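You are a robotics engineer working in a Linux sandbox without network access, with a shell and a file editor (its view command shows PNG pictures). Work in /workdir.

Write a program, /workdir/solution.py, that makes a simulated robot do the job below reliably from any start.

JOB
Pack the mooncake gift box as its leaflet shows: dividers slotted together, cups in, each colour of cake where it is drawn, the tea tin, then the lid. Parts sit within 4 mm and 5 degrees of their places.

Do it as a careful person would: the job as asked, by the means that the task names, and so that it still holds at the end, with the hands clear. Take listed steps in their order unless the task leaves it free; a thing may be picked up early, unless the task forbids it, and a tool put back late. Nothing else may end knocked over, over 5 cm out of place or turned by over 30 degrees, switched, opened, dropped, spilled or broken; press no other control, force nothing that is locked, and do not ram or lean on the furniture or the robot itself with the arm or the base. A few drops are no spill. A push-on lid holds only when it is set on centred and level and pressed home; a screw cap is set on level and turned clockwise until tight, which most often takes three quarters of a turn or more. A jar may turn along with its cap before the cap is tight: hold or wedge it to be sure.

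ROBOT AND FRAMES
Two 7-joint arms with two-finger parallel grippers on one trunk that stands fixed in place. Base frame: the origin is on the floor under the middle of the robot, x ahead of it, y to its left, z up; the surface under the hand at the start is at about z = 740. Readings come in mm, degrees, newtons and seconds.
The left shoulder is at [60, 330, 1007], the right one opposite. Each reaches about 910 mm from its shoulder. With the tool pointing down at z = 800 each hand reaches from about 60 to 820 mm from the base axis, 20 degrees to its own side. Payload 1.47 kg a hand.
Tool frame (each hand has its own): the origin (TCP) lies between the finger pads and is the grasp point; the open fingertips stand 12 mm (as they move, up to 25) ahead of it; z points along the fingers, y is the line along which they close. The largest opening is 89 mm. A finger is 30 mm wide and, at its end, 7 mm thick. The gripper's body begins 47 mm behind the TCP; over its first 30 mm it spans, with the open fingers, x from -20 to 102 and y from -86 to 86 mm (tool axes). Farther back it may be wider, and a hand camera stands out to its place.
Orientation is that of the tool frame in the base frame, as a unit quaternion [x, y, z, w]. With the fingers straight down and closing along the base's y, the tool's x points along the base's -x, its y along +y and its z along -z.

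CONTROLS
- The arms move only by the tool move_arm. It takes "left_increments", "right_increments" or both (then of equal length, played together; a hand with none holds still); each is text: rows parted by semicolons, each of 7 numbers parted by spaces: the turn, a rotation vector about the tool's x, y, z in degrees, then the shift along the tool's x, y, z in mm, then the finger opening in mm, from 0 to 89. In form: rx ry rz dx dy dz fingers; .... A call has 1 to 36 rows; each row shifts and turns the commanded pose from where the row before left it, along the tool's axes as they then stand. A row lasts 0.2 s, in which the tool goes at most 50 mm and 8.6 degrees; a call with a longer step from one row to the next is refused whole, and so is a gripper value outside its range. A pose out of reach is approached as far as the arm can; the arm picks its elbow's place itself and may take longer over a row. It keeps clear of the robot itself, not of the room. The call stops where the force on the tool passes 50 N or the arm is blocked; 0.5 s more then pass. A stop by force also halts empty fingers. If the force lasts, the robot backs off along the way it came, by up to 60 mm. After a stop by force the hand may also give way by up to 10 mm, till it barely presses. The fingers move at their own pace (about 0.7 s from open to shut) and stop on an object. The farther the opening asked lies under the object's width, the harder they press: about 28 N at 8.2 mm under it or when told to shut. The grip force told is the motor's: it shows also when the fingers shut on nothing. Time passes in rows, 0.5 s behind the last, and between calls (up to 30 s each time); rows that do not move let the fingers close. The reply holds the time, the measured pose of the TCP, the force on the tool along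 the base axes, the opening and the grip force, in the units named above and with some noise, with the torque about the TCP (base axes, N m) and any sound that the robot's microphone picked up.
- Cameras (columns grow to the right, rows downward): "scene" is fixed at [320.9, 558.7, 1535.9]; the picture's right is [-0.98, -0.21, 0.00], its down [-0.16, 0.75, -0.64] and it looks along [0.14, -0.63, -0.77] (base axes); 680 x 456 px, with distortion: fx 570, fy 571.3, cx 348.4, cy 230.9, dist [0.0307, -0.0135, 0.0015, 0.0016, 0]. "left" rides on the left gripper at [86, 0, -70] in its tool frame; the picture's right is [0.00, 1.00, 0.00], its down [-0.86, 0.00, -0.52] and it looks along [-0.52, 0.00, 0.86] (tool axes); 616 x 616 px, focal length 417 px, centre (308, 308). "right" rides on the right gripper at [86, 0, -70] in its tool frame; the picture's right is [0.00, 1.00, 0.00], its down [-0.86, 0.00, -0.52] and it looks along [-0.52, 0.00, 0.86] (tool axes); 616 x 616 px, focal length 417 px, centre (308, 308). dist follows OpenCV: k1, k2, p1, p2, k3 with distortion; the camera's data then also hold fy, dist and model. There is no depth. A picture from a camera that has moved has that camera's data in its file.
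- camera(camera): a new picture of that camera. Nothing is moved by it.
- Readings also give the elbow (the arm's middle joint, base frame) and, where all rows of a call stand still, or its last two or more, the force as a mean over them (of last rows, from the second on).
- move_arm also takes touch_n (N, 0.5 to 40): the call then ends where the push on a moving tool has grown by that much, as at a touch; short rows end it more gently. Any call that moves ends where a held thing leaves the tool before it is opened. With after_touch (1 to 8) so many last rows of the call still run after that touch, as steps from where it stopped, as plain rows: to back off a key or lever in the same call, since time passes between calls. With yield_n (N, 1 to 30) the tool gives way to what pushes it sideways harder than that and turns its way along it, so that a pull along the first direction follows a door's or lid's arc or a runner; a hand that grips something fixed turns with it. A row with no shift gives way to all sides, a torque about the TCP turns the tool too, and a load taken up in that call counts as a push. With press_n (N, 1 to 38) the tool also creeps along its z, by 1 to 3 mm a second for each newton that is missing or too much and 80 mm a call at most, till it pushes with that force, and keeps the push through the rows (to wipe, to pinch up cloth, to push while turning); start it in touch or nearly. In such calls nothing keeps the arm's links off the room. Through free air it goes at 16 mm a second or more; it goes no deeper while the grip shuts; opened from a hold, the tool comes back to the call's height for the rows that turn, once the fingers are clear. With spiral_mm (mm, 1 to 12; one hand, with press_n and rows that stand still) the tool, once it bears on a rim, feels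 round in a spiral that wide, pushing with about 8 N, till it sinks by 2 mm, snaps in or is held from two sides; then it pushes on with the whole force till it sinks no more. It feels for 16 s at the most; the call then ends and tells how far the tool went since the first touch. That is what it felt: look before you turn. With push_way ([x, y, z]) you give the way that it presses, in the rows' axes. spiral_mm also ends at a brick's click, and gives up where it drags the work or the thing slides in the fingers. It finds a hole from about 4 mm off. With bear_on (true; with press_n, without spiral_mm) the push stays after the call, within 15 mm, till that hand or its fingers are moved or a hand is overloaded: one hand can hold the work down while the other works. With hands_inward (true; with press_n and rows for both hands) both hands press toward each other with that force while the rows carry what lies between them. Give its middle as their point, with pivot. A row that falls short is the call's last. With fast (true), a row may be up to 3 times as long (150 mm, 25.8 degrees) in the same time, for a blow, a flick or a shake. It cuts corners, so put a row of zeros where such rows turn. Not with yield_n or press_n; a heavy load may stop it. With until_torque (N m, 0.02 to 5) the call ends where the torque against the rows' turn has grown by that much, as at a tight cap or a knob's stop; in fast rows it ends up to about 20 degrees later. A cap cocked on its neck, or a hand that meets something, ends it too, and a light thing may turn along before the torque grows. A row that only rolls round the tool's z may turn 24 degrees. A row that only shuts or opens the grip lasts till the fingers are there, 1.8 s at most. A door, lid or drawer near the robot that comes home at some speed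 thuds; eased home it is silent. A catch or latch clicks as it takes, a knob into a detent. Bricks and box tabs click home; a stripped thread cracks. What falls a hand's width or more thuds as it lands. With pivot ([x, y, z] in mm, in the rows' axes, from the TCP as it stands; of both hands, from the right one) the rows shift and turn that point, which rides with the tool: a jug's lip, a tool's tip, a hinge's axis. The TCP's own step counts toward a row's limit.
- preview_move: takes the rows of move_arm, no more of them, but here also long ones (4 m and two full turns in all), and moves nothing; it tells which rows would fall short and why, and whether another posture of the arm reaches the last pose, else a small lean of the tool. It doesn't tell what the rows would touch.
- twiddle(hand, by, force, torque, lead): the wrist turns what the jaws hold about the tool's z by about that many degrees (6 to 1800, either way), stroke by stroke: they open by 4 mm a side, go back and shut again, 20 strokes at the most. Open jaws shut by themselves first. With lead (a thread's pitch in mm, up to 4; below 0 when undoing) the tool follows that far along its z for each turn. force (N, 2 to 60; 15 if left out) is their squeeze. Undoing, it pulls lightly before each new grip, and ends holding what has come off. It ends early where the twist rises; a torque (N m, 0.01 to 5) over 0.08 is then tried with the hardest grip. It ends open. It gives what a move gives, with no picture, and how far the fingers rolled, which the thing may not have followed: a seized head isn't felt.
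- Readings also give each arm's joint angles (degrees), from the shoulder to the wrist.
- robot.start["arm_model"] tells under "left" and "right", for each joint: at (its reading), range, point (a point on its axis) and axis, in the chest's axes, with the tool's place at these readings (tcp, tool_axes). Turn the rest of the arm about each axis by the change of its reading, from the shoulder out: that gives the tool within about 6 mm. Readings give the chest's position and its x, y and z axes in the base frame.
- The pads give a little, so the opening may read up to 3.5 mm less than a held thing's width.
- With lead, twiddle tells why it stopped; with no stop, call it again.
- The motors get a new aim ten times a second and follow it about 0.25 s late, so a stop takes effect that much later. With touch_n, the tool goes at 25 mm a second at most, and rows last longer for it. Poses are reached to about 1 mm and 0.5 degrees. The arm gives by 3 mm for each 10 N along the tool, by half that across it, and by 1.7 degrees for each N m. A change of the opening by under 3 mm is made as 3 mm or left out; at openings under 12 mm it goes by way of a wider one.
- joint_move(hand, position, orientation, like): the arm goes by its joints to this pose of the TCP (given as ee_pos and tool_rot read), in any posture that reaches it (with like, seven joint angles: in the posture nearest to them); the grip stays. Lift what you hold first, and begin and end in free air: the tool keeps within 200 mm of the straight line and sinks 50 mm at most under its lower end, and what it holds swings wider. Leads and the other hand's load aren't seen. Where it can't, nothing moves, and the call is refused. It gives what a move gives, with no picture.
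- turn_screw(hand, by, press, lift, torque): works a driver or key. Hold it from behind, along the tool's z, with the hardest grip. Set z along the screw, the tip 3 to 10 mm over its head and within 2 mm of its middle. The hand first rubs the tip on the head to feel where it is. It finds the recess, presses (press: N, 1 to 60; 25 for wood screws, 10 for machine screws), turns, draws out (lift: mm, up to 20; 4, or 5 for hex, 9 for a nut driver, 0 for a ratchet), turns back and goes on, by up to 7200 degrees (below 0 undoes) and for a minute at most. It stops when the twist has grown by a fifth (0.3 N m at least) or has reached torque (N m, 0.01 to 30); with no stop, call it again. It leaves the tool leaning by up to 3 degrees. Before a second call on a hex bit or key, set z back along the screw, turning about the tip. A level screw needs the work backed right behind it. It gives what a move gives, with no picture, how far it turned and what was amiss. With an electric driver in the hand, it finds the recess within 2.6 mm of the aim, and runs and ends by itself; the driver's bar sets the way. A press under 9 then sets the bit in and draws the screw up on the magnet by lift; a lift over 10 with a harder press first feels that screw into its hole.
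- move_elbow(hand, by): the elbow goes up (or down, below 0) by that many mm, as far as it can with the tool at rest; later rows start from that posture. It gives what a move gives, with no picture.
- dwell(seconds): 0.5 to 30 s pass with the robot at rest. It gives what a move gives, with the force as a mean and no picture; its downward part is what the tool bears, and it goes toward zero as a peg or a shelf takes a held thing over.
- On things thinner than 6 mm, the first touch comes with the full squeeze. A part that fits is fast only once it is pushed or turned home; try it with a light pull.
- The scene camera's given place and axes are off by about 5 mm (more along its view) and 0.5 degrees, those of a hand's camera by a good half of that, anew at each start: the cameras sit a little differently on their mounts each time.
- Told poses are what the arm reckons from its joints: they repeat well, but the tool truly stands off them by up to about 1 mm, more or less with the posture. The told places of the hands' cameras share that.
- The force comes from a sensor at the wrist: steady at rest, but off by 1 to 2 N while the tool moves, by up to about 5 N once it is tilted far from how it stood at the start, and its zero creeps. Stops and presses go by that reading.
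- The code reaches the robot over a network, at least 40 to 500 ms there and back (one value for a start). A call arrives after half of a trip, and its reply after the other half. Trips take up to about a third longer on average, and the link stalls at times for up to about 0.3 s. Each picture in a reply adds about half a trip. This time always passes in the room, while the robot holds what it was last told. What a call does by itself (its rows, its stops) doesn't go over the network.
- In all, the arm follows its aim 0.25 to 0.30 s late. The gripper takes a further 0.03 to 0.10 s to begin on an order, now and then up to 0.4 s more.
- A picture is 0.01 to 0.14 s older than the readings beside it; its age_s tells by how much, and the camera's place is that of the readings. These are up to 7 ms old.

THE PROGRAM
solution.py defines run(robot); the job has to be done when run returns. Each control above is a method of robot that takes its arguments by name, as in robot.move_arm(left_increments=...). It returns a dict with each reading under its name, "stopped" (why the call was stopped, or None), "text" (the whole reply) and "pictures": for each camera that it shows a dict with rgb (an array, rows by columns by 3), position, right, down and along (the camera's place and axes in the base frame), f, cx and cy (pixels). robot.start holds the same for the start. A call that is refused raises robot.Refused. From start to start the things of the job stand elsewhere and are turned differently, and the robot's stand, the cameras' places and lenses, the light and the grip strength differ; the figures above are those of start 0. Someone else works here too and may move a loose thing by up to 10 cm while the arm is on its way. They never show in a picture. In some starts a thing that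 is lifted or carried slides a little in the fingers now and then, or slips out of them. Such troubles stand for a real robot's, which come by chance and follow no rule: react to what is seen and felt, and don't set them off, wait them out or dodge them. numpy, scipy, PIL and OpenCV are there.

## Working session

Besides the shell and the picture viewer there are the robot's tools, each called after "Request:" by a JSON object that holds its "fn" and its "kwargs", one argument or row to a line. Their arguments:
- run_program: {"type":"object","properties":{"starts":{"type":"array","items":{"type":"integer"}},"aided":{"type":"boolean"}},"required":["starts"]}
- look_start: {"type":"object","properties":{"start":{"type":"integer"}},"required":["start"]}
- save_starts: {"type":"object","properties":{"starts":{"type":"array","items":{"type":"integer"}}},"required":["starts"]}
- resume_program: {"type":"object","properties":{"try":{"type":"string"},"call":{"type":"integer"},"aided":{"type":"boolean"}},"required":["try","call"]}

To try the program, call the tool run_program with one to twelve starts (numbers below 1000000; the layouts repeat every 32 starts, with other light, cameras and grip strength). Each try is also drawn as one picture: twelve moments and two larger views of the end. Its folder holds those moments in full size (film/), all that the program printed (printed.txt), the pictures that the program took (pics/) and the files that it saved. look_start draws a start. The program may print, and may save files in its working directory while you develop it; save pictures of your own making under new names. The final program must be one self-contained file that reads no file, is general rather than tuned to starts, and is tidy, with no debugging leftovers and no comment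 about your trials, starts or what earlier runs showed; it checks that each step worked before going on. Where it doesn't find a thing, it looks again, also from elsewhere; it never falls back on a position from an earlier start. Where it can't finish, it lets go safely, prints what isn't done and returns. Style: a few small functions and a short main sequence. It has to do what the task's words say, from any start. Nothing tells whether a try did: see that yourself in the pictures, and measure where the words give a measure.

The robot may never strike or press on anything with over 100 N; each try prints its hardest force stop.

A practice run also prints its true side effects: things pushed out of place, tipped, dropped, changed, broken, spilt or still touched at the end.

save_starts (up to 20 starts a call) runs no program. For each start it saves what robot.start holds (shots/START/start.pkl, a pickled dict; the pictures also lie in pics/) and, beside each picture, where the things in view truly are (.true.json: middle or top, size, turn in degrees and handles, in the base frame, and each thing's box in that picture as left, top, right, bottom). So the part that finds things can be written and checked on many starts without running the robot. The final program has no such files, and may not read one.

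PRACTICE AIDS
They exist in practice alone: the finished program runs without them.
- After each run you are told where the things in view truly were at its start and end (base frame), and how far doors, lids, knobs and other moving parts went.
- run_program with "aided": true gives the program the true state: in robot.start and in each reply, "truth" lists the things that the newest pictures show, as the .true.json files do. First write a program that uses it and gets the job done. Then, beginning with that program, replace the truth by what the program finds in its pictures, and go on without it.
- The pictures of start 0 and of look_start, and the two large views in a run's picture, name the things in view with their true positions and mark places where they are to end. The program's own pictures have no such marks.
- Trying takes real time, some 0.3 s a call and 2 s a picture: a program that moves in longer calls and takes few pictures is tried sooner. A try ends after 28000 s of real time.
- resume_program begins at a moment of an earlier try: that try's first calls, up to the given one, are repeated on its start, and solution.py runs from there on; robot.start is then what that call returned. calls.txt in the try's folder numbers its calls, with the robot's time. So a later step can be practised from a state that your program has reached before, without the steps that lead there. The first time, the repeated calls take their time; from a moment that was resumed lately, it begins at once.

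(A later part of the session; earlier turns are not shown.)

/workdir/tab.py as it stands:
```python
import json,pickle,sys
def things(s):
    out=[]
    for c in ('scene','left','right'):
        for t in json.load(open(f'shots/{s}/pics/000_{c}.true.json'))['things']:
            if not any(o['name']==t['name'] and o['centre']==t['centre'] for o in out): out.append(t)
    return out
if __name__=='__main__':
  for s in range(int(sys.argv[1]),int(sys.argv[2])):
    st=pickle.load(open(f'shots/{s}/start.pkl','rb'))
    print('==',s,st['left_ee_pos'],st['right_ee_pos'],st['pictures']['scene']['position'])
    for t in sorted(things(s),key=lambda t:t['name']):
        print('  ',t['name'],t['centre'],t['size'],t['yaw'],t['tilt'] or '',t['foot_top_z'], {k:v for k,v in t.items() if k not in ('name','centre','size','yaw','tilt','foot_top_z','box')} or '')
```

View /workdir/pics/scenes0.png

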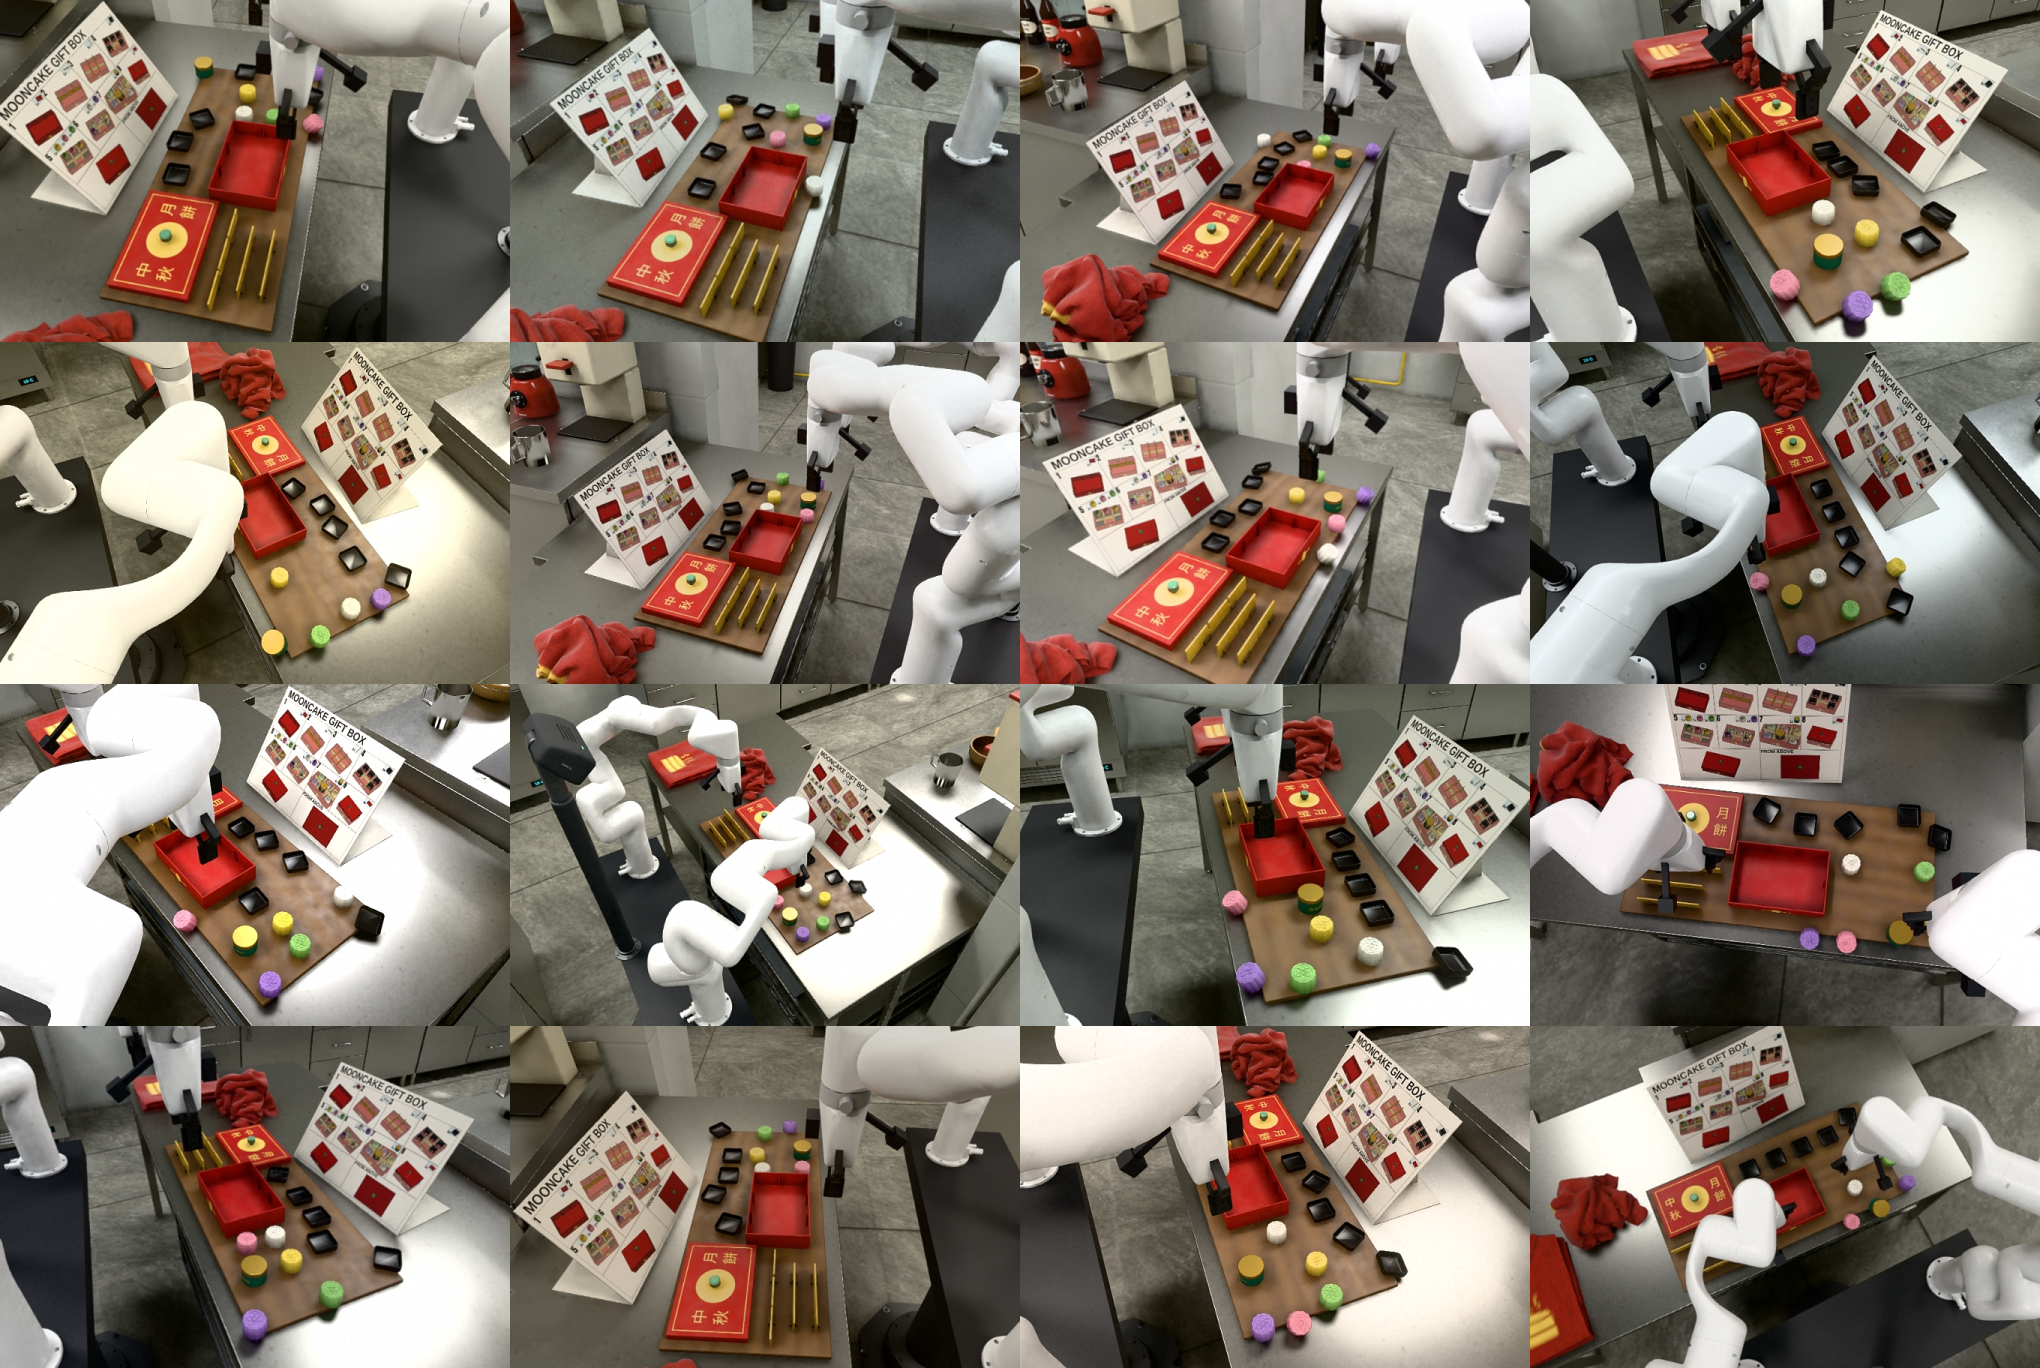

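```bash
cd /workdir; cat > lib0.py <<'E'
import numpy as np, cv2, pickle
from scipy.spatial.transform import Rotation as Rot
DOWN=np.diag([-1.,1,-1])
def rz(a): return Rot.from_euler('z',a,degrees=True).as_matrix()
def ry(a): return Rot.from_euler('y',a,degrees=True).as_matrix()
def rx(a): return Rot.from_euler('x',a,degrees=True).as_matrix()
class Hand:
    def __init__(s,robot,side):
        s.robot=robot; s.side=side; s.gap=89; s.read(robot.start)
    def read(s,r):
        s.r=r; s.p=np.array(r[s.side+'_ee_pos'],float); s.R=Rot.from_quat(r[s.side+'_tool_rot']).as_matrix()
        s.F=np.array(r[s.side+'_contact_force']); s.g=r[s.side+'_finger_gap']; return r
    def go(s,p=None,R=None,gap=None,step=40,**kw):
        p=s.p if p is None else np.array(p,float); R=s.R if R is None else R
        if gap is not None: s.gap=gap
        rv=Rot.from_matrix(s.R.T@R).as_rotvec(degrees=True)
        n=int(max(1,np.ceil(np.linalg.norm(p-s.p)/step),np.ceil(np.linalg.norm(rv)/8)))
        rows=[];C=s.R
        for i in range(n):
            rows.append([*(rv/n),*(C.T@(p-s.p)/n),s.gap]); C=C@Rot.from_rotvec(rv/n,degrees=True).as_matrix()
        for i in range(0,n,36):
            r=s.read(s.robot.move_arm(**{s.side+'_increments':';'.join(' '.join('%.3f'%v for v in w) for w in rows[i:i+36])},**kw))
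        print(s.side,'go',p.round(1),'err',(s.p-p).round(1),Rot.from_matrix(R.T@s.R).as_rotvec(degrees=True).round(2),'F',s.F,'gap',s.g,r[s.side+'_grasp_force'],r['stopped'],'t',r['t'],list(r['pictures']))
        return r
    def look(s):
        return s.robot.camera(camera=s.side)['pictures'][s.side]
E
cat lib0.py > solution.py; cat >> solution.py <<'E'
def run(robot):
    T={t['name']:t for t in robot.start['truth']}
    b=T['mooncake box']; B=np.array(b['centre']); Y=rz(b['yaw']+90)
    L=Hand(robot,'left'); Rr=Hand(robot,'right')
    r=Rr.go([450,-450,1050],DOWN); print(r['text'])
    L.go(B+Y@[150,60,260],Y@ry(-15)@DOWN); L.look()
    L.go(B+Y@[230,60,200],Y@ry(-15)@DOWN); L.look()
    L.go(B+Y@[60,0,130],Y@ry(20)@DOWN); L.look()
    L.go(B+Y@[-20,0,100],Y@DOWN); L.look()
    L.go(B+Y@[-60,250,100],Y@ry(-15)@DOWN); L.look()
    L.go(B+Y@[120,240,100],Y@DOWN); L.look()
    Rr.go(B+Y@[-40,-245,80],Y@DOWN); Rr.look()
    Rr.go(B+Y@[150,-135,80],Y@DOWN); Rr.look()
    print(robot.camera(camera='scene')['text'])
E
```

```text
(no output)
```

Request:
{"fn": "run_program", "kwargs": {
  "starts": [0],
  "aided": true
}}

```text
start 0: the program ran to its end; ended at 26 s after 18 calls; force stops 0; side effects: none; picture: runs/004_start0/film.png
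truly, at the start (base frame, mm): long divider middle [491.0, 171.0, 770.0], turned -90.0 degrees; short divider middle [401.0, 170.0, 770.0], turned -90.0 degrees; short divider middle [446.0, 170.0, 770.0], turned -90.0 degrees; cake cup middle [658.0, -20.0, 761.0], turned -88.0 degrees; mooncake middle [468.0, -248.0, 767.0], turned 80.0 degrees; cake cup middle [685.0, -125.0, 761.0], turned 90.0 degrees; mooncake middle [365.0, -252.0, 765.0], turned -161.0 degrees; cake cup middle [656.0, -214.0, 761.0], turned 37.0 degrees; mooncake middle [560.0, -333.0, 767.0], turned -158.0 degrees; cake cup middle [388.0, -363.0, 761.0], turned 70.0 degrees; mooncake middle [389.0, -466.0, 762.0], turned 56.0 degrees; cake cup middle [588.0, -430.0, 761.0], turned 180.0 degrees; mooncake middle [548.0, -244.0, 767.0], turned -33.0 degrees; tea tin middle [709.0, -413.0, 772.0], turned 94.0 degrees; mooncake box lid middle [616.0, 157.0, 774.0], turned -90.0 degrees; mooncake box middle [488.0, -79.0, 776.0], turned -90.0 degrees
truly, at the end (base frame, mm): long divider middle [491.0, 171.0, 770.0], turned -90.0 degrees; short divider middle [401.0, 170.0, 770.0], turned -90.0 degrees; short divider middle [446.0, 170.0, 770.0], turned -90.0 degrees; cake cup middle [658.0, -20.0, 761.0], turned -88.0 degrees; cake cup middle [685.0, -125.0, 761.0], turned 90.0 degrees; cake cup middle [656.0, -214.0, 761.0], turned 37.0 degrees; mooncake middle [560.0, -333.0, 767.0], turned -158.0 degrees; cake cup middle [588.0, -430.0, 761.0], turned 180.0 degrees; mooncake middle [548.0, -244.0, 767.0], turned -33.0 degrees; mooncake box lid middle [616.0, 157.0, 774.0], turned -90.0 degrees; mooncake board middle [543.0, -79.0, 751.0], turned -90.0 degrees; mooncake box middle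 [488.0, -79.0, 776.0], turned -90.0 degrees; mooncake leaflet middle [866.0, -105.0, 873.0], turned -93.0 degrees; staff t-shirt middle [705.0, 455.0, 784.0], its own corners (two of the hem, then the upper outer ends) [[611.0, 445.0, 744.0], [716.0, 474.0, 742.0], [626.0, 325.0, 752.0], [635.0, 514.0, 741.0]], the middle of its top edge [816.0, 423.0, 745.0], 12% lying open
right go [ 450. -450. 1050.] err [-0.1  0.2  0.5] [-0.11 -0.23  0.  ] F [ 0.2  0.1 -0.3] gap 88.8 0.0 None t 1.8 []
t: 1.8
left_ee_pos: [389.8, 35.1, 1056.8]
left_tool_rot: [0.0, 1.0, 0.0, 0.0]
left_contact_force: [0.0, 0.0, 0.0]
left_torque: [0.0, -0.01, -0.01]
left_finger_gap: 88.8
left_grasp_force: 0.1
left_joint angles: [38.2, -7.3, 3.4, 110.1, 0.4, 77.2, -138.6]
left_elbow: [70.1, 318.2, 1304.0]
right_ee_pos: [449.9, -449.8, 1050.5]
right_tool_rot: [0.0, 1.0, 0.001, 0.002]
right_contact_force: [0.2, 0.1, -0.3]
right_torque: [-0.02, 0.03, 0.0]
right_finger_gap: 88.8
right_grasp_force: 0.0
right_joint angles: [73.4, -50.7, -60.9, 114.3, -42.7, 94.4, -159.6]
right_elbow: [43.9, -545.0, 1212.0]
right joints allow a turn about the tool's z of: [360.0, -30.0]
chest position: [0.0, 0.2, 1007.0]
chest axes: [[1.0, -0.0001, 0.0], [0.0001, 1.0, 0.0], [0.0, 0.0, 1.0]]
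left go [ 638.  -19. 1036.] err [0.3 0.1 0.8] [-0.01 -0.06 -0.11] F [ 0.2 -0.8 -0.3] gap 88.8 0.1 None t 4.1 []
left go [718. -19. 976.] err [ 0.1 -0.5  0.8] [ 0.   -0.06  0.  ] F [ 0.3 -0.4 -0.8] gap 88.8 0.1 None t 7.1 []
left go [548. -79. 906.] err [-1.2  1.1 -1.1] [0.09 0.15 0.13] F [-0.4  0.5  0.7] gap 88.8 0.1 None t 10.4 []
left go [468. -79. 876.] err [0.  0.1 0.1] [-0.23  0.   -0.23] F [-0.2 -0.3  0.2] gap 88.8 0.0 None t 12.9 []
left go [428. 171. 876.] err [ 1.5 -0.4 -0.8] [ 0.27 -0.17  0.31] F [ 0.5 -0.1 -1.1] gap 88.8 0.0 None t 15.8 []
left go [608. 161. 876.] err [-0.2  0.2 -0.4] [0.11 0.11 0.  ] F [ 0.1 -0.3 -0.3] gap 88.8 0.0 None t 18.6 []
right go [ 448. -324.  856.] err [-1.1 -0.8 -1.3] [0.   0.34 0.  ] F [-0.2  0.   0.2] gap 88.8 0.0 None t 21.5 []
right go [ 638. -214.  856.] err [0.4 0.7 0.7] [0.34 0.11 0.  ] F [-0.1  0.2  0.4] gap 88.8 0.0 None t 24.4 []
taken
```

```bash
cd /workdir; ls runs/004_start0 runs/004_start0/pics; cat runs/004_start0/calls.txt | cut -c1-200
```

```text
runs/004_start0:
calls.txt
film
film.png
pics
printed.txt
solution.py

runs/004_start0/pics:
000_left.json
000_left.png
000_right.json
000_right.png
000_scene.json
000_scene.png
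003_left.json
003_left.png
006_left.json
006_left.png
008_left.json
008_left.png
011_left.json
011_left.png
013_left.json
013_left.png
016_left.json
016_left.png
018_right.json
018_right.png
021_right.json
021_right.png
022_scene.json
022_scene.png
1 1.8 s move_arm
2 4.1 s move_arm
3 4.5 s camera
4 7.1 s move_arm
5 7.4 s camera
6 10.4 s move_arm
7 10.8 s camera
8 12.9 s move_arm
9 13.3 s camera
10 15.8 s move_arm
11 16.2 s camera
12 18.6 s move_arm
13 19.0 s camera
14 21.5 s move_arm
15 21.9 s camera
16 24.4 s move_arm
17 24.8 s camera
18 25.4 s camera
```

View /workdir/runs/004_start0/pics/003_left.png

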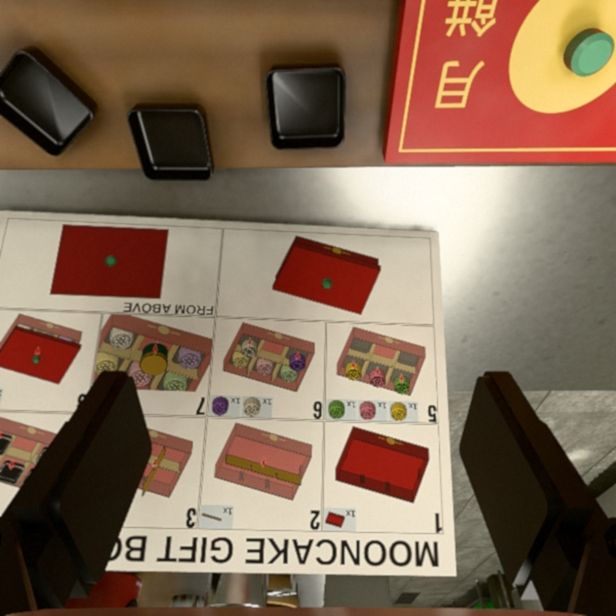

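View /workdir/runs/004_start0/pics/006_left.png

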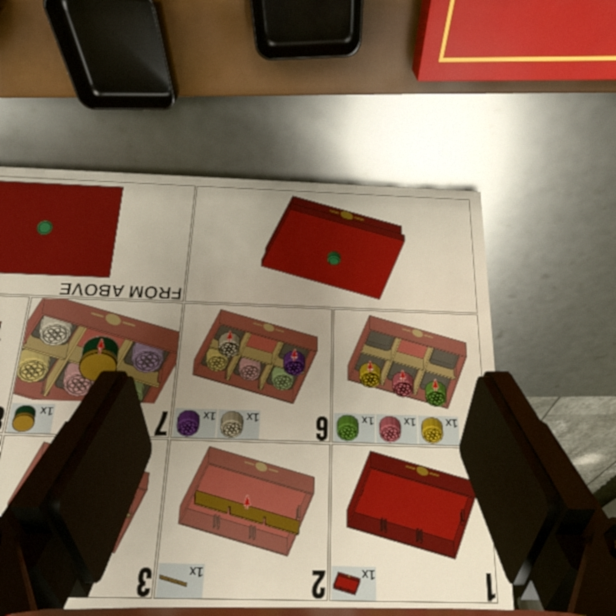

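```bash
cd /workdir; python3 -c "
import cv2,numpy as np
ims=[cv2.imread(f'runs/004_start0/pics/{n}.png') for n in '008_left 011_left 013_left 016_left 018_right 021_right'.split()]
cv2.imwrite('pics/a.png',np.vstack([np.hstack(ims[:3]),np.hstack(ims[3:])]))
"
```

```text
(no output)
```

View /workdir/pics/a.png

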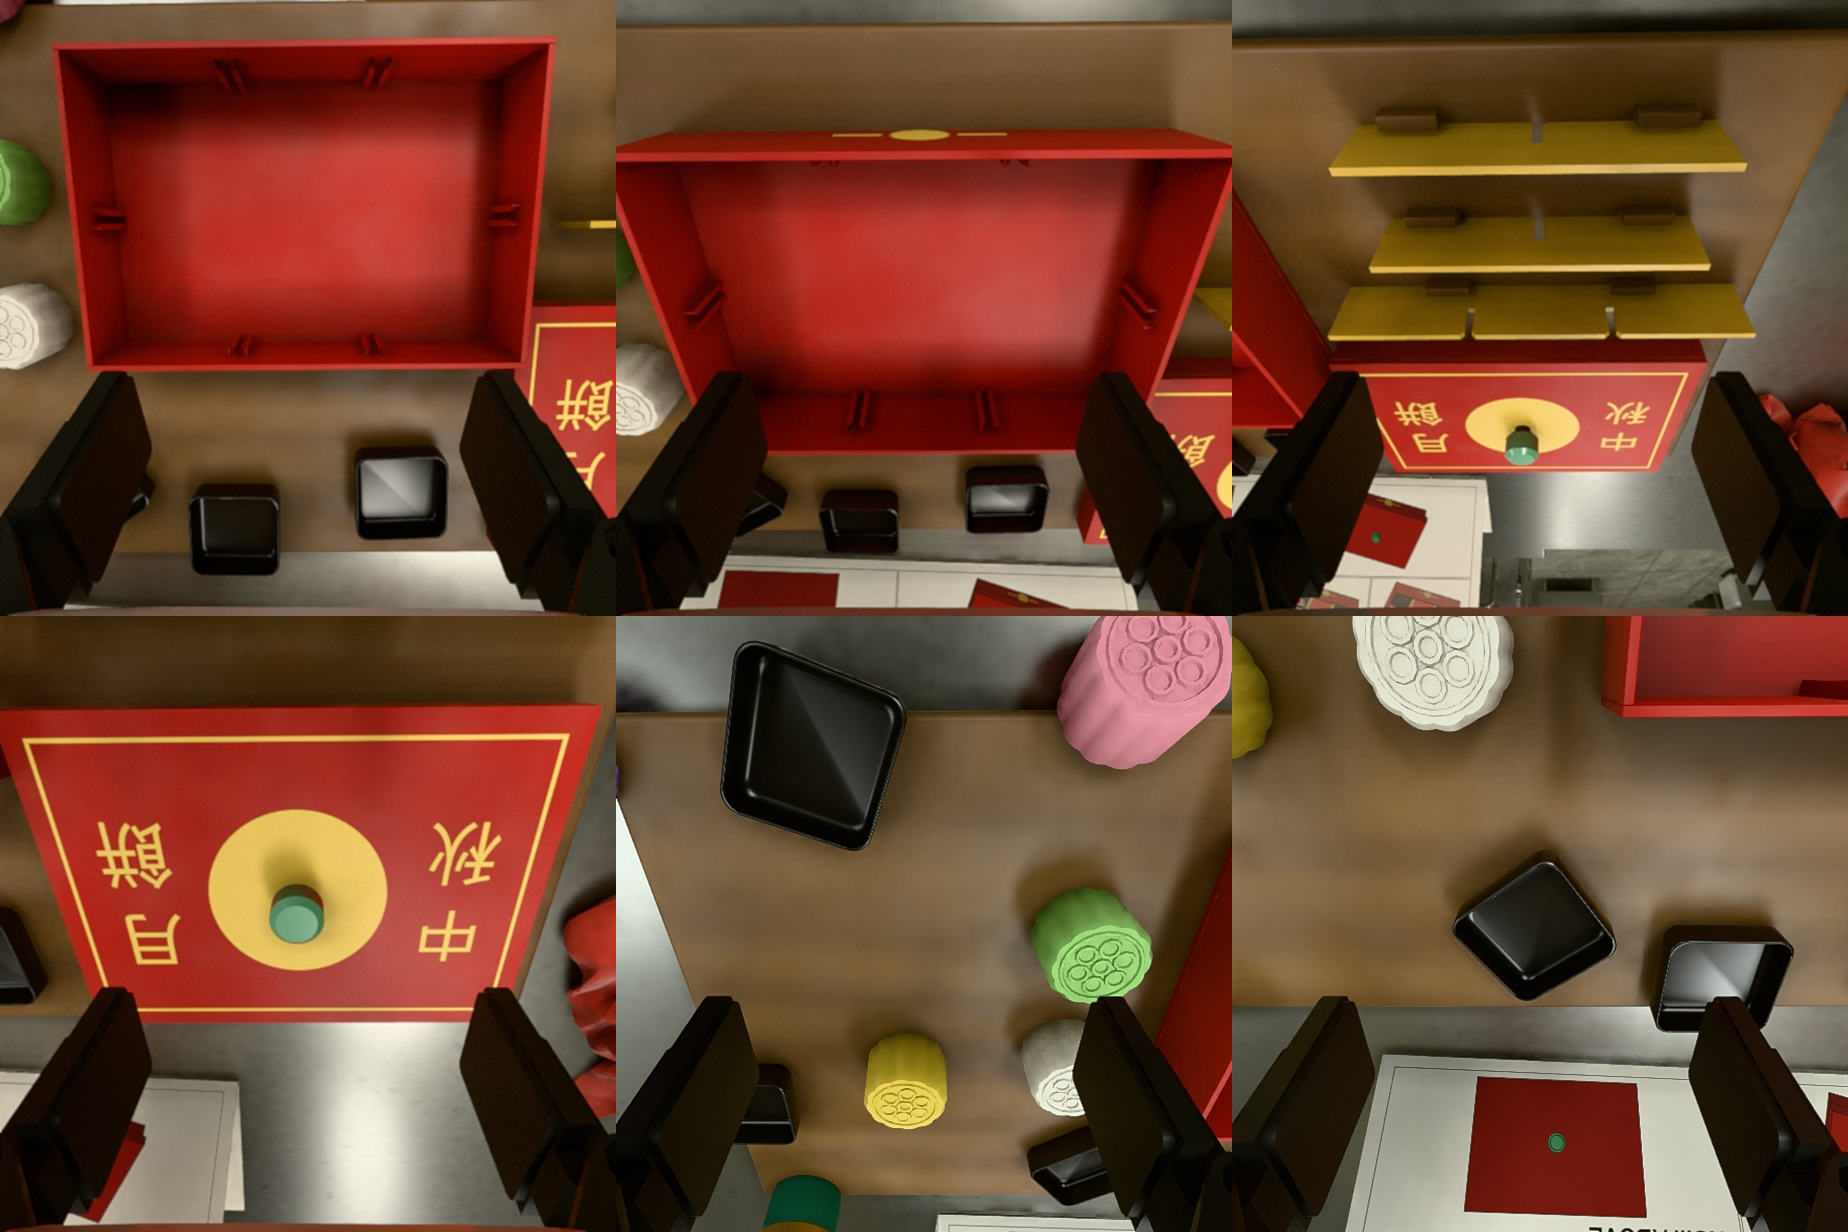

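```bash
cd /workdir; cat > leaf0.py <<'E'
from tab import *
import numpy as np, cv2
from lib0 import rz
def proj(pic,P):
    d=np.asarray(P,float)-pic['position']; z=d@pic['along']; x=d@pic['right']/z; y=d@pic['down']/z
    return np.stack([x*pic['f']+pic['cx'],y*pic.get('fy',pic['f'])+pic['cy']],-1)
ims=[]
for s in range(32):
    T=things(s); st=pickle.load(open(f'shots/{s}/start.pkl','rb'))
    b=[t for t in T if t['name']=='mooncake box'][0]; Y=rz(b['yaw']+90); B=np.array(b['centre'])
    u,v=np.meshgrid(np.linspace(200,-240,440),np.linspace(90,-110,200))
    c=B+Y@[378,-26,97]; up=Y@[np.cos(np.radians(55)),0,np.sin(np.radians(55))]
    P=c+u[...,None]*Y[:,1]+v[...,None]*up
    pic=st['pictures']['scene']; m=proj(pic,P).astype(np.float32)
    im=cv2.remap(pic['rgb'],m[...,0],m[...,1],cv2.INTER_CUBIC)[...,::-1].copy()
    cv2.putText(im,str(s),(5,20),0,.7,(255,0,0),2); ims.append(im)
cv2.imwrite('pics/a.png',np.vstack([np.hstack(ims[i*4:i*4+4]) for i in range(8)]))
E
python3 leaf0.py
```

```text
(no output)
```

View /workdir/pics/a.png

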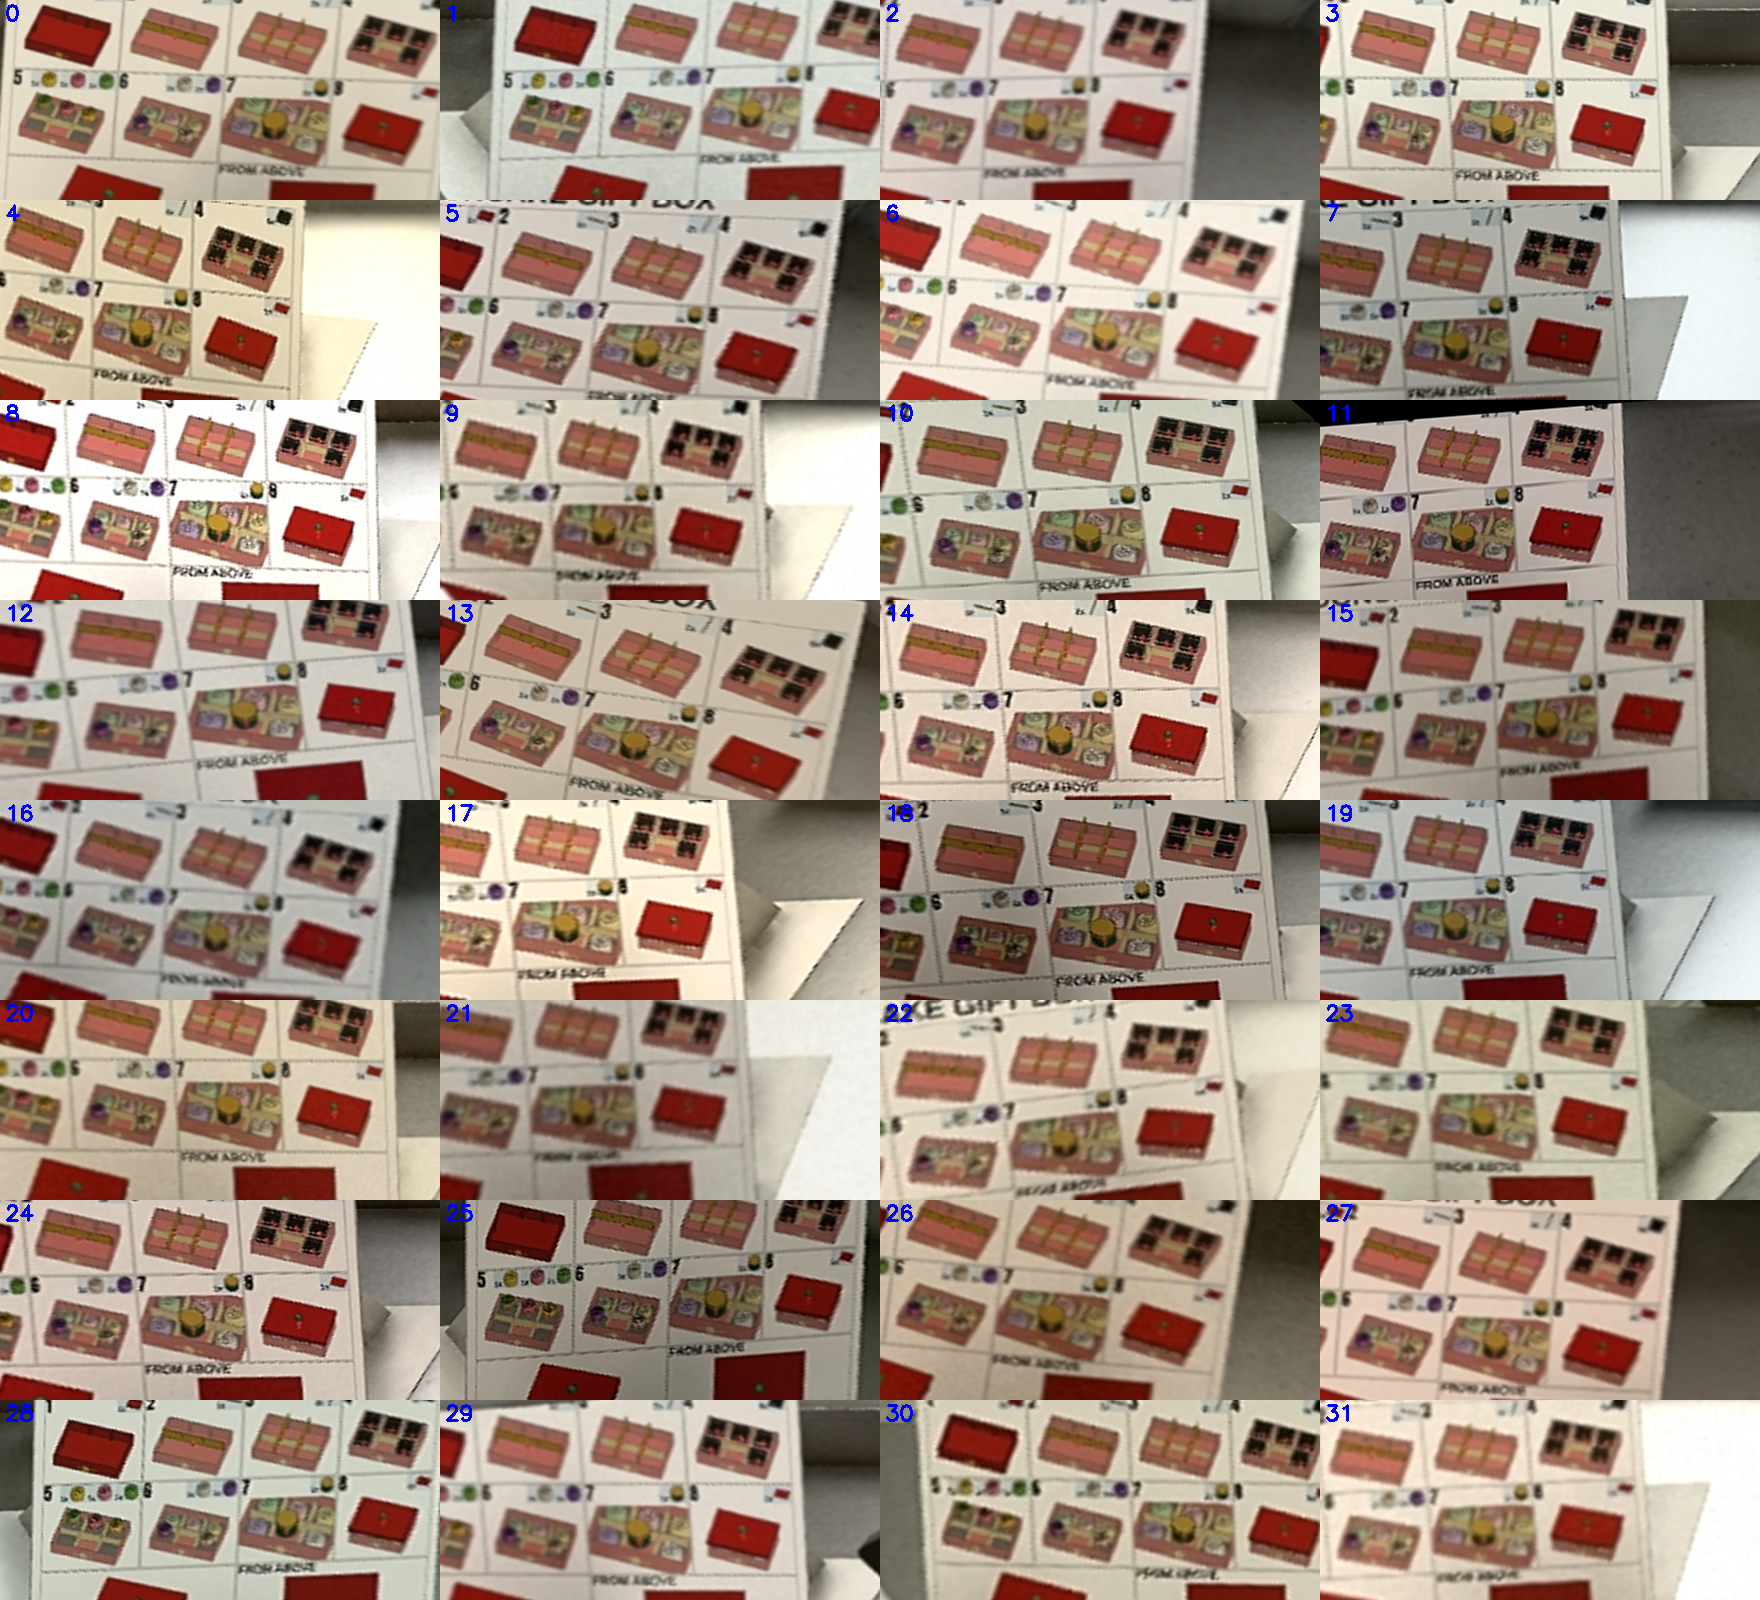

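```bash
cd /workdir; cat lib0.py > solution.py; cat >> solution.py <<'E'
def run(robot):
    T={t['name']:t for t in robot.start['truth']}
    b=T['mooncake box']; B=np.array(b['centre']); Y=rz(b['yaw']+90)
    L=Hand(robot,'left'); Rr=Hand(robot,'right')
    L.go([380,250,1000],DOWN)
    Rr.go([500,-250,1000],rz(-90)@DOWN)
    Rr.go([500,-200,960],rz(-179.9)@DOWN)
    Rr.go([500,0,900],rz(-179.9)@DOWN)
    L.go([400,200,940],ry(-59)@DOWN)
    L.go([400,0,940],ry(-59)@DOWN)
    for g in (89,70,57,46,30,15,3,0):
        Rr.go(gap=g); Rr.go(gap=g); L.look(); Rr.look()
    Rr.go(R=rz(-90)@DOWN,gap=46); L.look()
    Rr.go(gap=89)
    L.go([400,200,940],ry(-59)@DOWN)
    L.go([380,250,1000],DOWN)
    r=robot.preview_move(right_increments='0 0 0 0 900 0 89'); print(r)
    r=robot.preview_move(right_increments='0 0 0 0 10 0 89'); print(r)
    Rr.go([500,-200,960],DOWN)
    # box from several sides
    for yaw in (0,-90,-179.9):
        Rr.go(B+Y@rz(yaw)@[70,0,130],Y@rz(yaw)@ry(20)@DOWN); Rr.look()
    Rr.go(B+Y@[0,0,130],Y@rz(-90)@DOWN)
    Rr.go(B+Y@[0,-60,50],Y@rz(-90)@DOWN); Rr.look()
    Rr.go(B+Y@[0,0,130],Y@DOWN)
    Rr.go(B+Y@[65,0,45],Y@DOWN); Rr.look()
    Rr.go(B+Y@[65,0,130],Y@DOWN)
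    # cup, cake and tin from near
    Rr.go([588,-430,880],DOWN)
    Rr.go([610,-430,800],DOWN); Rr.look()
    Rr.go([520,-430,850],ry(-35)@DOWN); Rr.look()
    Rr.go([650,-413,850],ry(-35)@DOWN); Rr.look()
    Rr.go([480,-333,850],ry(-35)@DOWN); Rr.look()
    Rr.go([600,-333,830],ry(15)@DOWN); Rr.look()
E
```

```text
(no output)
```

Request:
{"fn": "run_program", "kwargs": {
  "starts": [0],
  "aided": true
}}

```text
start 0: the program ran to its end; ended at 106 s after 70 calls; force stops 0; side effects: none; picture: runs/005_start0/film.png
truly, at the start (base frame, mm): long divider middle [491.0, 171.0, 770.0], turned -90.0 degrees; short divider middle [401.0, 170.0, 770.0], turned -90.0 degrees; short divider middle [446.0, 170.0, 770.0], turned -90.0 degrees; cake cup middle [658.0, -20.0, 761.0], turned -88.0 degrees; mooncake middle [468.0, -248.0, 767.0], turned 80.0 degrees; cake cup middle [685.0, -125.0, 761.0], turned 90.0 degrees; mooncake middle [365.0, -252.0, 765.0], turned -161.0 degrees; cake cup middle [656.0, -214.0, 761.0], turned 37.0 degrees; mooncake middle [560.0, -333.0, 767.0], turned -158.0 degrees; cake cup middle [388.0, -363.0, 761.0], turned 70.0 degrees; mooncake middle [389.0, -466.0, 762.0], turned 56.0 degrees; cake cup middle [588.0, -430.0, 761.0], turned 180.0 degrees; mooncake middle [548.0, -244.0, 767.0], turned -33.0 degrees; tea tin middle [709.0, -413.0, 772.0], turned 94.0 degrees; mooncake box lid middle [616.0, 157.0, 774.0], turned -90.0 degrees; mooncake box middle [488.0, -79.0, 776.0], turned -90.0 degrees
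truly, at the end (base frame, mm): long divider middle [491.0, 171.0, 770.0], turned -90.0 degrees; short divider middle [401.0, 170.0, 770.0], turned -90.0 degrees; short divider middle [446.0, 170.0, 770.0], turned -90.0 degrees; cake cup middle [658.0, -20.0, 761.0], turned -88.0 degrees; mooncake middle [468.0, -248.0, 767.0], turned 80.0 degrees; cake cup middle [685.0, -125.0, 761.0], turned 90.0 degrees; cake cup middle [656.0, -214.0, 761.0], turned 37.0 degrees; mooncake middle [560.0, -333.0, 767.0], turned -158.0 degrees; mooncake middle [389.0, -466.0, 762.0], turned 56.0 degrees; cake cup middle [588.0, -430.0, 761.0], turned 180.0 degrees; mooncake middle [548.0, -244.0, 767.0], turned -33.0 degrees; tea tin middle [709.0, -413.0, 772.0], turned 94.0 degrees; mooncake box lid middle [616.0, 157.0, 774.0], turned -90.0 degrees; mooncake board middle [543.0, -79.0, 751.0], turned -90.0 degrees; mooncake box middle [488.0, -79.0, 776.0], turned -90.0 degrees; mooncake leaflet middle [866.0, -105.0, 873.0], turned -93.0 degrees
'tilt': 21, 'foot_top_z': [736.0, 788.0]}, {'name': 'cake cup', 'centre': [588.0, -430.0, 761.0], 'size': [57.0, 57.0, 18.0], 'yaw': 180.0, 'tilt': 0, 'foot_top_z': [752.0, 770.0]}, {'name': 'mooncake', 'centre': [548.0, -244.0, 767.0], 'size': [46.0, 46.0, 31.0], 'yaw': -33.0, 'tilt': 0, 'foot_top_z': [752.0, 783.0]}, {'name': 'tea tin', 'centre': [709.0, -413.0, 772.0], 'size': [54.0, 54.0, 41.0], 'yaw': 94.0, 'tilt': 0, 'foot_top_z': [752.0, 793.0]}, {'name': 'mooncake box lid', 'centre': [616.0, 157.0, 774.0], 'size': [231.0, 161.0, 44.0], 'yaw': -90.0, 'tilt': 0, 'foot_top_z': [752.0, 796.0]}, {'name': 'mooncake box', 'centre': [488.0, -79.0, 776.0], 'size': [222.0, 152.0, 48.0], 'yaw': -90.0, 'tilt': 0, 'foot_top_z': [752.0, 800.0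]}], 'pictures': {}}
right go [ 500. -200.  960.] err [-0.5 -0.4 -0.1] [-0.23  0.11 -0.11] F [-0.1  0.   0.1] gap 88.8 0.0 None t 61.9 []
right go [558. -79. 906.] err [ 1.5  0.1 -0.1] [-0.04  0.04  0.23] F [-0.3  0.   0.1] gap 88.8 0.1 None t 63.7 []
right go [ 488. -149.  906.] err [-1.1  0.5  0.1] [ 0.12 -0.05 -0.23] F [ 0.   0.2 -0.1] gap 88.8 0.0 None t 67.6 []
right go [418.  -79.1 906. ] err [ 1.  -0.9 -0.2] [-0.07  0.17  0.32] F [-0.1 -0.2 -0.2] gap 88.8 0.0 None t 71.6 []
right go [488. -79. 906.] err [-0.7  0.5 -1.1] [ 0.32  0.   -0.32] F [-0.4 -0.2 -0.1] gap 88.8 0.2 None t 75.5 []
right go [ 488. -139.  826.] err [ 0.2 -0.3  0.8] [-0.08  0.08  0.4 ] F [-0.1 -0.1  0.2] gap 88.8 0.1 None t 77.0 []
right go [488. -79. 906.] err [-0.7  0.1  0.7] [-0.11 -0.34 -0.46] F [ 0.  -0.1  0.1] gap 88.8 0.1 None t 80.9 []
right go [553. -79. 821.] err [ 0.7 -0.6 -0.9] [0.   0.34 0.23] F [0.1 0.4 0.4] gap 88.8 0.0 None t 82.5 []
right go [553. -79. 906.] err [-0.9  0.2  0.1] [ 0.34 -0.23  0.11] F [-0.5 -0.2 -0.2] gap 88.8 0.0 None t 84.6 []
right go [ 588. -430.  880.] err [ 0.5  2.3 -0.7] [-0.11  0.23 -0.11] F [-0.2  0.   0. ] gap 88.8 0.1 None t 88.2 []
right go [ 610. -430.  800.] err [ 0.  -2.4  0.2] [0.11 0.   0.  ] F [-0.2  0.1 -0.1] gap 88.8 0.1 None t 90.5 []
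right go [ 520. -430.  850.] err [ 0.1  0.6 -1.2] [ 0.03 -0.02  0.11] F [-0.1 -0.5 -0.4] gap 88.8 0.0 None t 93.8 []
right go [ 650. -413.  850.] err [-0.9 -0.4  0.7] [ 0.03 -0.02  0.11] F [-0.2 -0.1 -0.5] gap 88.8 0.1 None t 97.2 []
right go [ 480. -333.  850.] err [0.9 0.5 0. ] [-0.22 -0.17  0.07] F [ 0.  -0.3 -0.4] gap 88.8 0.0 None t 100.5 []
right go [ 600. -333.  830.] err [-12.6  -0.9   2. ] [ 0.13 -5.37 -0.1 ] F [-0.1  0.1 -0.2] gap 88.8 0.1 None t 105.4 []
```

```bash
cd /workdir; cut -c1-330 runs/005_start0/printed.txt | head -40; ls runs/005_start0/pics/*.png | xargs -n1 basename | tr '\n' ' '
```

```text
left go [ 380.  250. 1000.] err [0.2 0.5 0.1] [0.23 0.   0.  ] F [-0.2 -0.3 -0.2] gap 88.8 0.0 None t 2.0 []
right go [ 500. -250. 1000.] err [-0.1 -0.5 -0.1] [ 0.08 -0.24  0.08] F [-0.1 -0.1  0.1] gap 88.8 0.1 None t 5.3 []
right go [ 500. -200.  960.] err [0.  1.2 0.5] [ 0.   -0.11  0.21] F [-0.3  0.   0. ] gap 88.8 0.0 None t 8.7 []
right go [500.   0. 900.] err [-0.2 -0.6  1. ] [ 0.11 -0.11 -0.01] F [0.  0.1 0.1] gap 88.8 0.0 None t 10.8 []
left go [400. 200. 940.] err [-0.2 -0.2 -0.4] [-0.09  0.02  0.31] F [ 0.6 -1.  -4. ] gap 88.8 0.1 None t 13.9 []
left go [400.   0. 940.] err [1.3 1.  0.3] [-0.11  0.02 -0.2 ] F [ 0.5 -1.3 -4. ] gap 88.8 0.0 None t 16.8 []
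right go [ 4.998e+02 -6.000e-01  9.010e+02] err [-0.2  0.8 -0.2] [ 0.11 -0.   -0.11] F [0.1 0.1 0. ] gap 88.8 0.0 None t 18.0 []
right go [4.996e+02 2.000e-01 9.008e+02] err [0. 0. 0.] [0. 0. 0.] F [0.  0.1 0. ] gap 88.8 0.1 None t 19.1 []
right go [4.996e+02 2.000e-01 9.008e+02] err [-0.2 -0.1  0. ] [ 0.11  0.57 -0.  ] F [-0.1  0.2  0.1] gap 70.0 0.0 None t 21.7 []
right go [4.994e+02 1.000e-01 9.008e+02] err [0. 0. 0.] [0. 0. 0.] F [-0.2  0.1  0.1] gap 70.0 0.2 None t 22.8 []
right go [4.994e+02 1.000e-01 9.008e+02] err [0. 0. 0.] [0. 0. 0.] F [0.  0.3 0. ] gap 56.8 0.0 None t 25.2 []
right go [4.994e+02 1.000e-01 9.008e+02] err [0. 0. 0.] [0. 0. 0.] F [-0.1  0.1  0.3] gap 56.8 0.0 None t 26.4 []
right go [4.994e+02 1.000e-01 9.008e+02] err [0. 0. 0.] [0. 0. 0.] F [-0.1  0.   0. ] gap 45.9 0.2 None t 29.0 []
right go [4.994e+02 1.000e-01 9.008e+02] err [0. 0. 0.] [0. 0. 0.] F [-0.1 -0.2  0.1] gap 45.9 0.1 None t 30.1 []
right go [4.994e+02 1.000e-01 9.008e+02] err [0. 0. 0.] [0. 0. 0.] F [-0.2  0.   0.1] gap 30.0 0.1 None t 32.6 []
right go [4.994e+02 1.000e-01 9.008e+02] err [0. 0. 0.] [0. 0. 0.] F [0.  0.2 0.1] gap 30.0 0.1 None t 33.7 []
right go [4.994e+02 1.000e-01 9.008e+02] err [0. 0. 0.] [0. 0. 0.] F [0.2 0.2 0. ] gap 14.9 0.0 None t 36.3 []
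right go [4.994e+02 1.000e-01 9.008e+02] err [0. 0. 0.] [0. 0. 0.] F [-0.1  0.   0.1] gap 14.9 0.0 None t 37.4 []
right go [4.994e+02 1.000e-01 9.008e+02] err [0. 0. 0.] [0. 0. 0.] F [0.1 0.1 0. ] gap 2.0 0.0 None t 40.0 []
right go [4.994e+02 1.000e-01 9.008e+02] err [0. 0. 0.] [0. 0. 0.] F [0.  0.1 0. ] gap 2.0 0.1 None t 41.1 []
right go [4.994e+02 1.000e-01 9.008e+02] err [0. 0. 0.] [0. 0. 0.] F [-0.1  0.3  0. ] gap 0.0 23.2 None t 43.5 []
right go [4.994e+02 1.000e-01 9.008e+02] err [0. 0. 0.] [0. 0. 0.] F [-0.2  0.   0.1] gap 0.0 22.7 None t 44.7 []
right go [4.994e+02 1.000e-01 9.008e+02] err [ 0.1  0.2 -0.1] [ 0.24 -0.24 -0.32] F [-0.2  0.   0. ] gap 46.5 0.1 None t 49.3 []
right go [4.995e+02 3.000e-01 9.007e+02] err [ 0.2 -0.2  0.1] [-0.16 -0.    0.16] F [-0.1 -0.1 -0.1] gap 88.8 0.1 None t 51.5 []
left go [400. 200. 940.] err [ 0.4 -1.5  0.4] [-0.06  0.02 -0.1 ] F [ 0.5 -1.1 -3.8] gap 88.8 0.0 None t 54.3 []
left go [ 380.  250. 1000.] err [-0.8 -0.2 -0.1] [-0.23 -0.11  0.  ] F [ 0.1 -0.1 -0.3] gap 88.8 0.1 None t 57.8 []
{'stopped': None, 'text': 'right hand would fall short: row 1 (row 1: the arm is stretched; short by 713.0 mm and 0.0 degrees; no clear posture reaches the last pose from here)', 'right hand would fall short': 'row 1 (row 1: the arm is stretched; short by 713.0 mm and 0.0 degrees; no clear posture reaches the last pose from here
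{'stopped': None, 'text': 'every row is in reach', 'every row is in reach': '', 'truth': [{'name': 'long divider', 'centre': [491.0, 171.0, 770.0], 'size': [214.0, 3.0, 36.0], 'yaw': -90.0, 'tilt': 0, 'foot_top_z': [752.0, 788.0]}, {'name': 'short divider', 'centre': [401.0, 170.0, 770.0], 'size': [144.0, 3.0, 36.0], 'yaw': -90.
right go [ 500. -200.  960.] err [-0.5 -0.4 -0.1] [-0.23  0.11 -0.11] F [-0.1  0.   0.1] gap 88.8 0.0 None t 61.9 []
right go [558. -79. 906.] err [ 1.5  0.1 -0.1] [-0.04  0.04  0.23] F [-0.3  0.   0.1] gap 88.8 0.1 None t 63.7 []
right go [ 488. -149.  906.] err [-1.1  0.5  0.1] [ 0.12 -0.05 -0.23] F [ 0.   0.2 -0.1] gap 88.8 0.0 None t 67.6 []
right go [418.  -79.1 906. ] err [ 1.  -0.9 -0.2] [-0.07  0.17  0.32] F [-0.1 -0.2 -0.2] gap 88.8 0.0 None t 71.6 []
right go [488. -79. 906.] err [-0.7  0.5 -1.1] [ 0.32  0.   -0.32] F [-0.4 -0.2 -0.1] gap 88.8 0.2 None t 75.5 []
right go [ 488. -139.  826.] err [ 0.2 -0.3  0.8] [-0.08  0.08  0.4 ] F [-0.1 -0.1  0.2] gap 88.8 0.1 None t 77.0 []
right go [488. -79. 906.] err [-0.7  0.1  0.7] [-0.11 -0.34 -0.46] F [ 0.  -0.1  0.1] gap 88.8 0.1 None t 80.9 []
right go [553. -79. 821.] err [ 0.7 -0.6 -0.9] [0.   0.34 0.23] F [0.1 0.4 0.4] gap 88.8 0.0 None t 82.5 []
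right go [553. -79. 906.] err [-0.9  0.2  0.1] [ 0.34 -0.23  0.11] F [-0.5 -0.2 -0.2] gap 88.8 0.0 None t 84.6 []
right go [ 588. -430.  880.] err [ 0.5  2.3 -0.7] [-0.11  0.23 -0.11] F [-0.2  0.   0. ] gap 88.8 0.1 None t 88.2 []
right go [ 610. -430.  800.] err [ 0.  -2.4  0.2] [0.11 0.   0.  ] F [-0.2  0.1 -0.1] gap 88.8 0.1 None t 90.5 []
right go [ 520. -430.  850.] err [ 0.1  0.6 -1.2] [ 0.03 -0.02  0.11] F [-0.1 -0.5 -0.4] gap 88.8 0.0 None t 93.8 []
000_left.png 000_right.png 000_scene.png 012_left.png 013_right.png 017_left.png 018_right.png 021_left.png 022_right.png 026_left.png 027_right.png 030_left.png 032_right.png 035_left.png 036_right.png 040_left.png 041_right.png 044_left.png 046_right.png 048_left.png 059_right.png 061_right.png 064_right.png 068_right.png 072_right.png 077_right.png 080_right.png 082_right.png 085_right.png 087_right.png 
```

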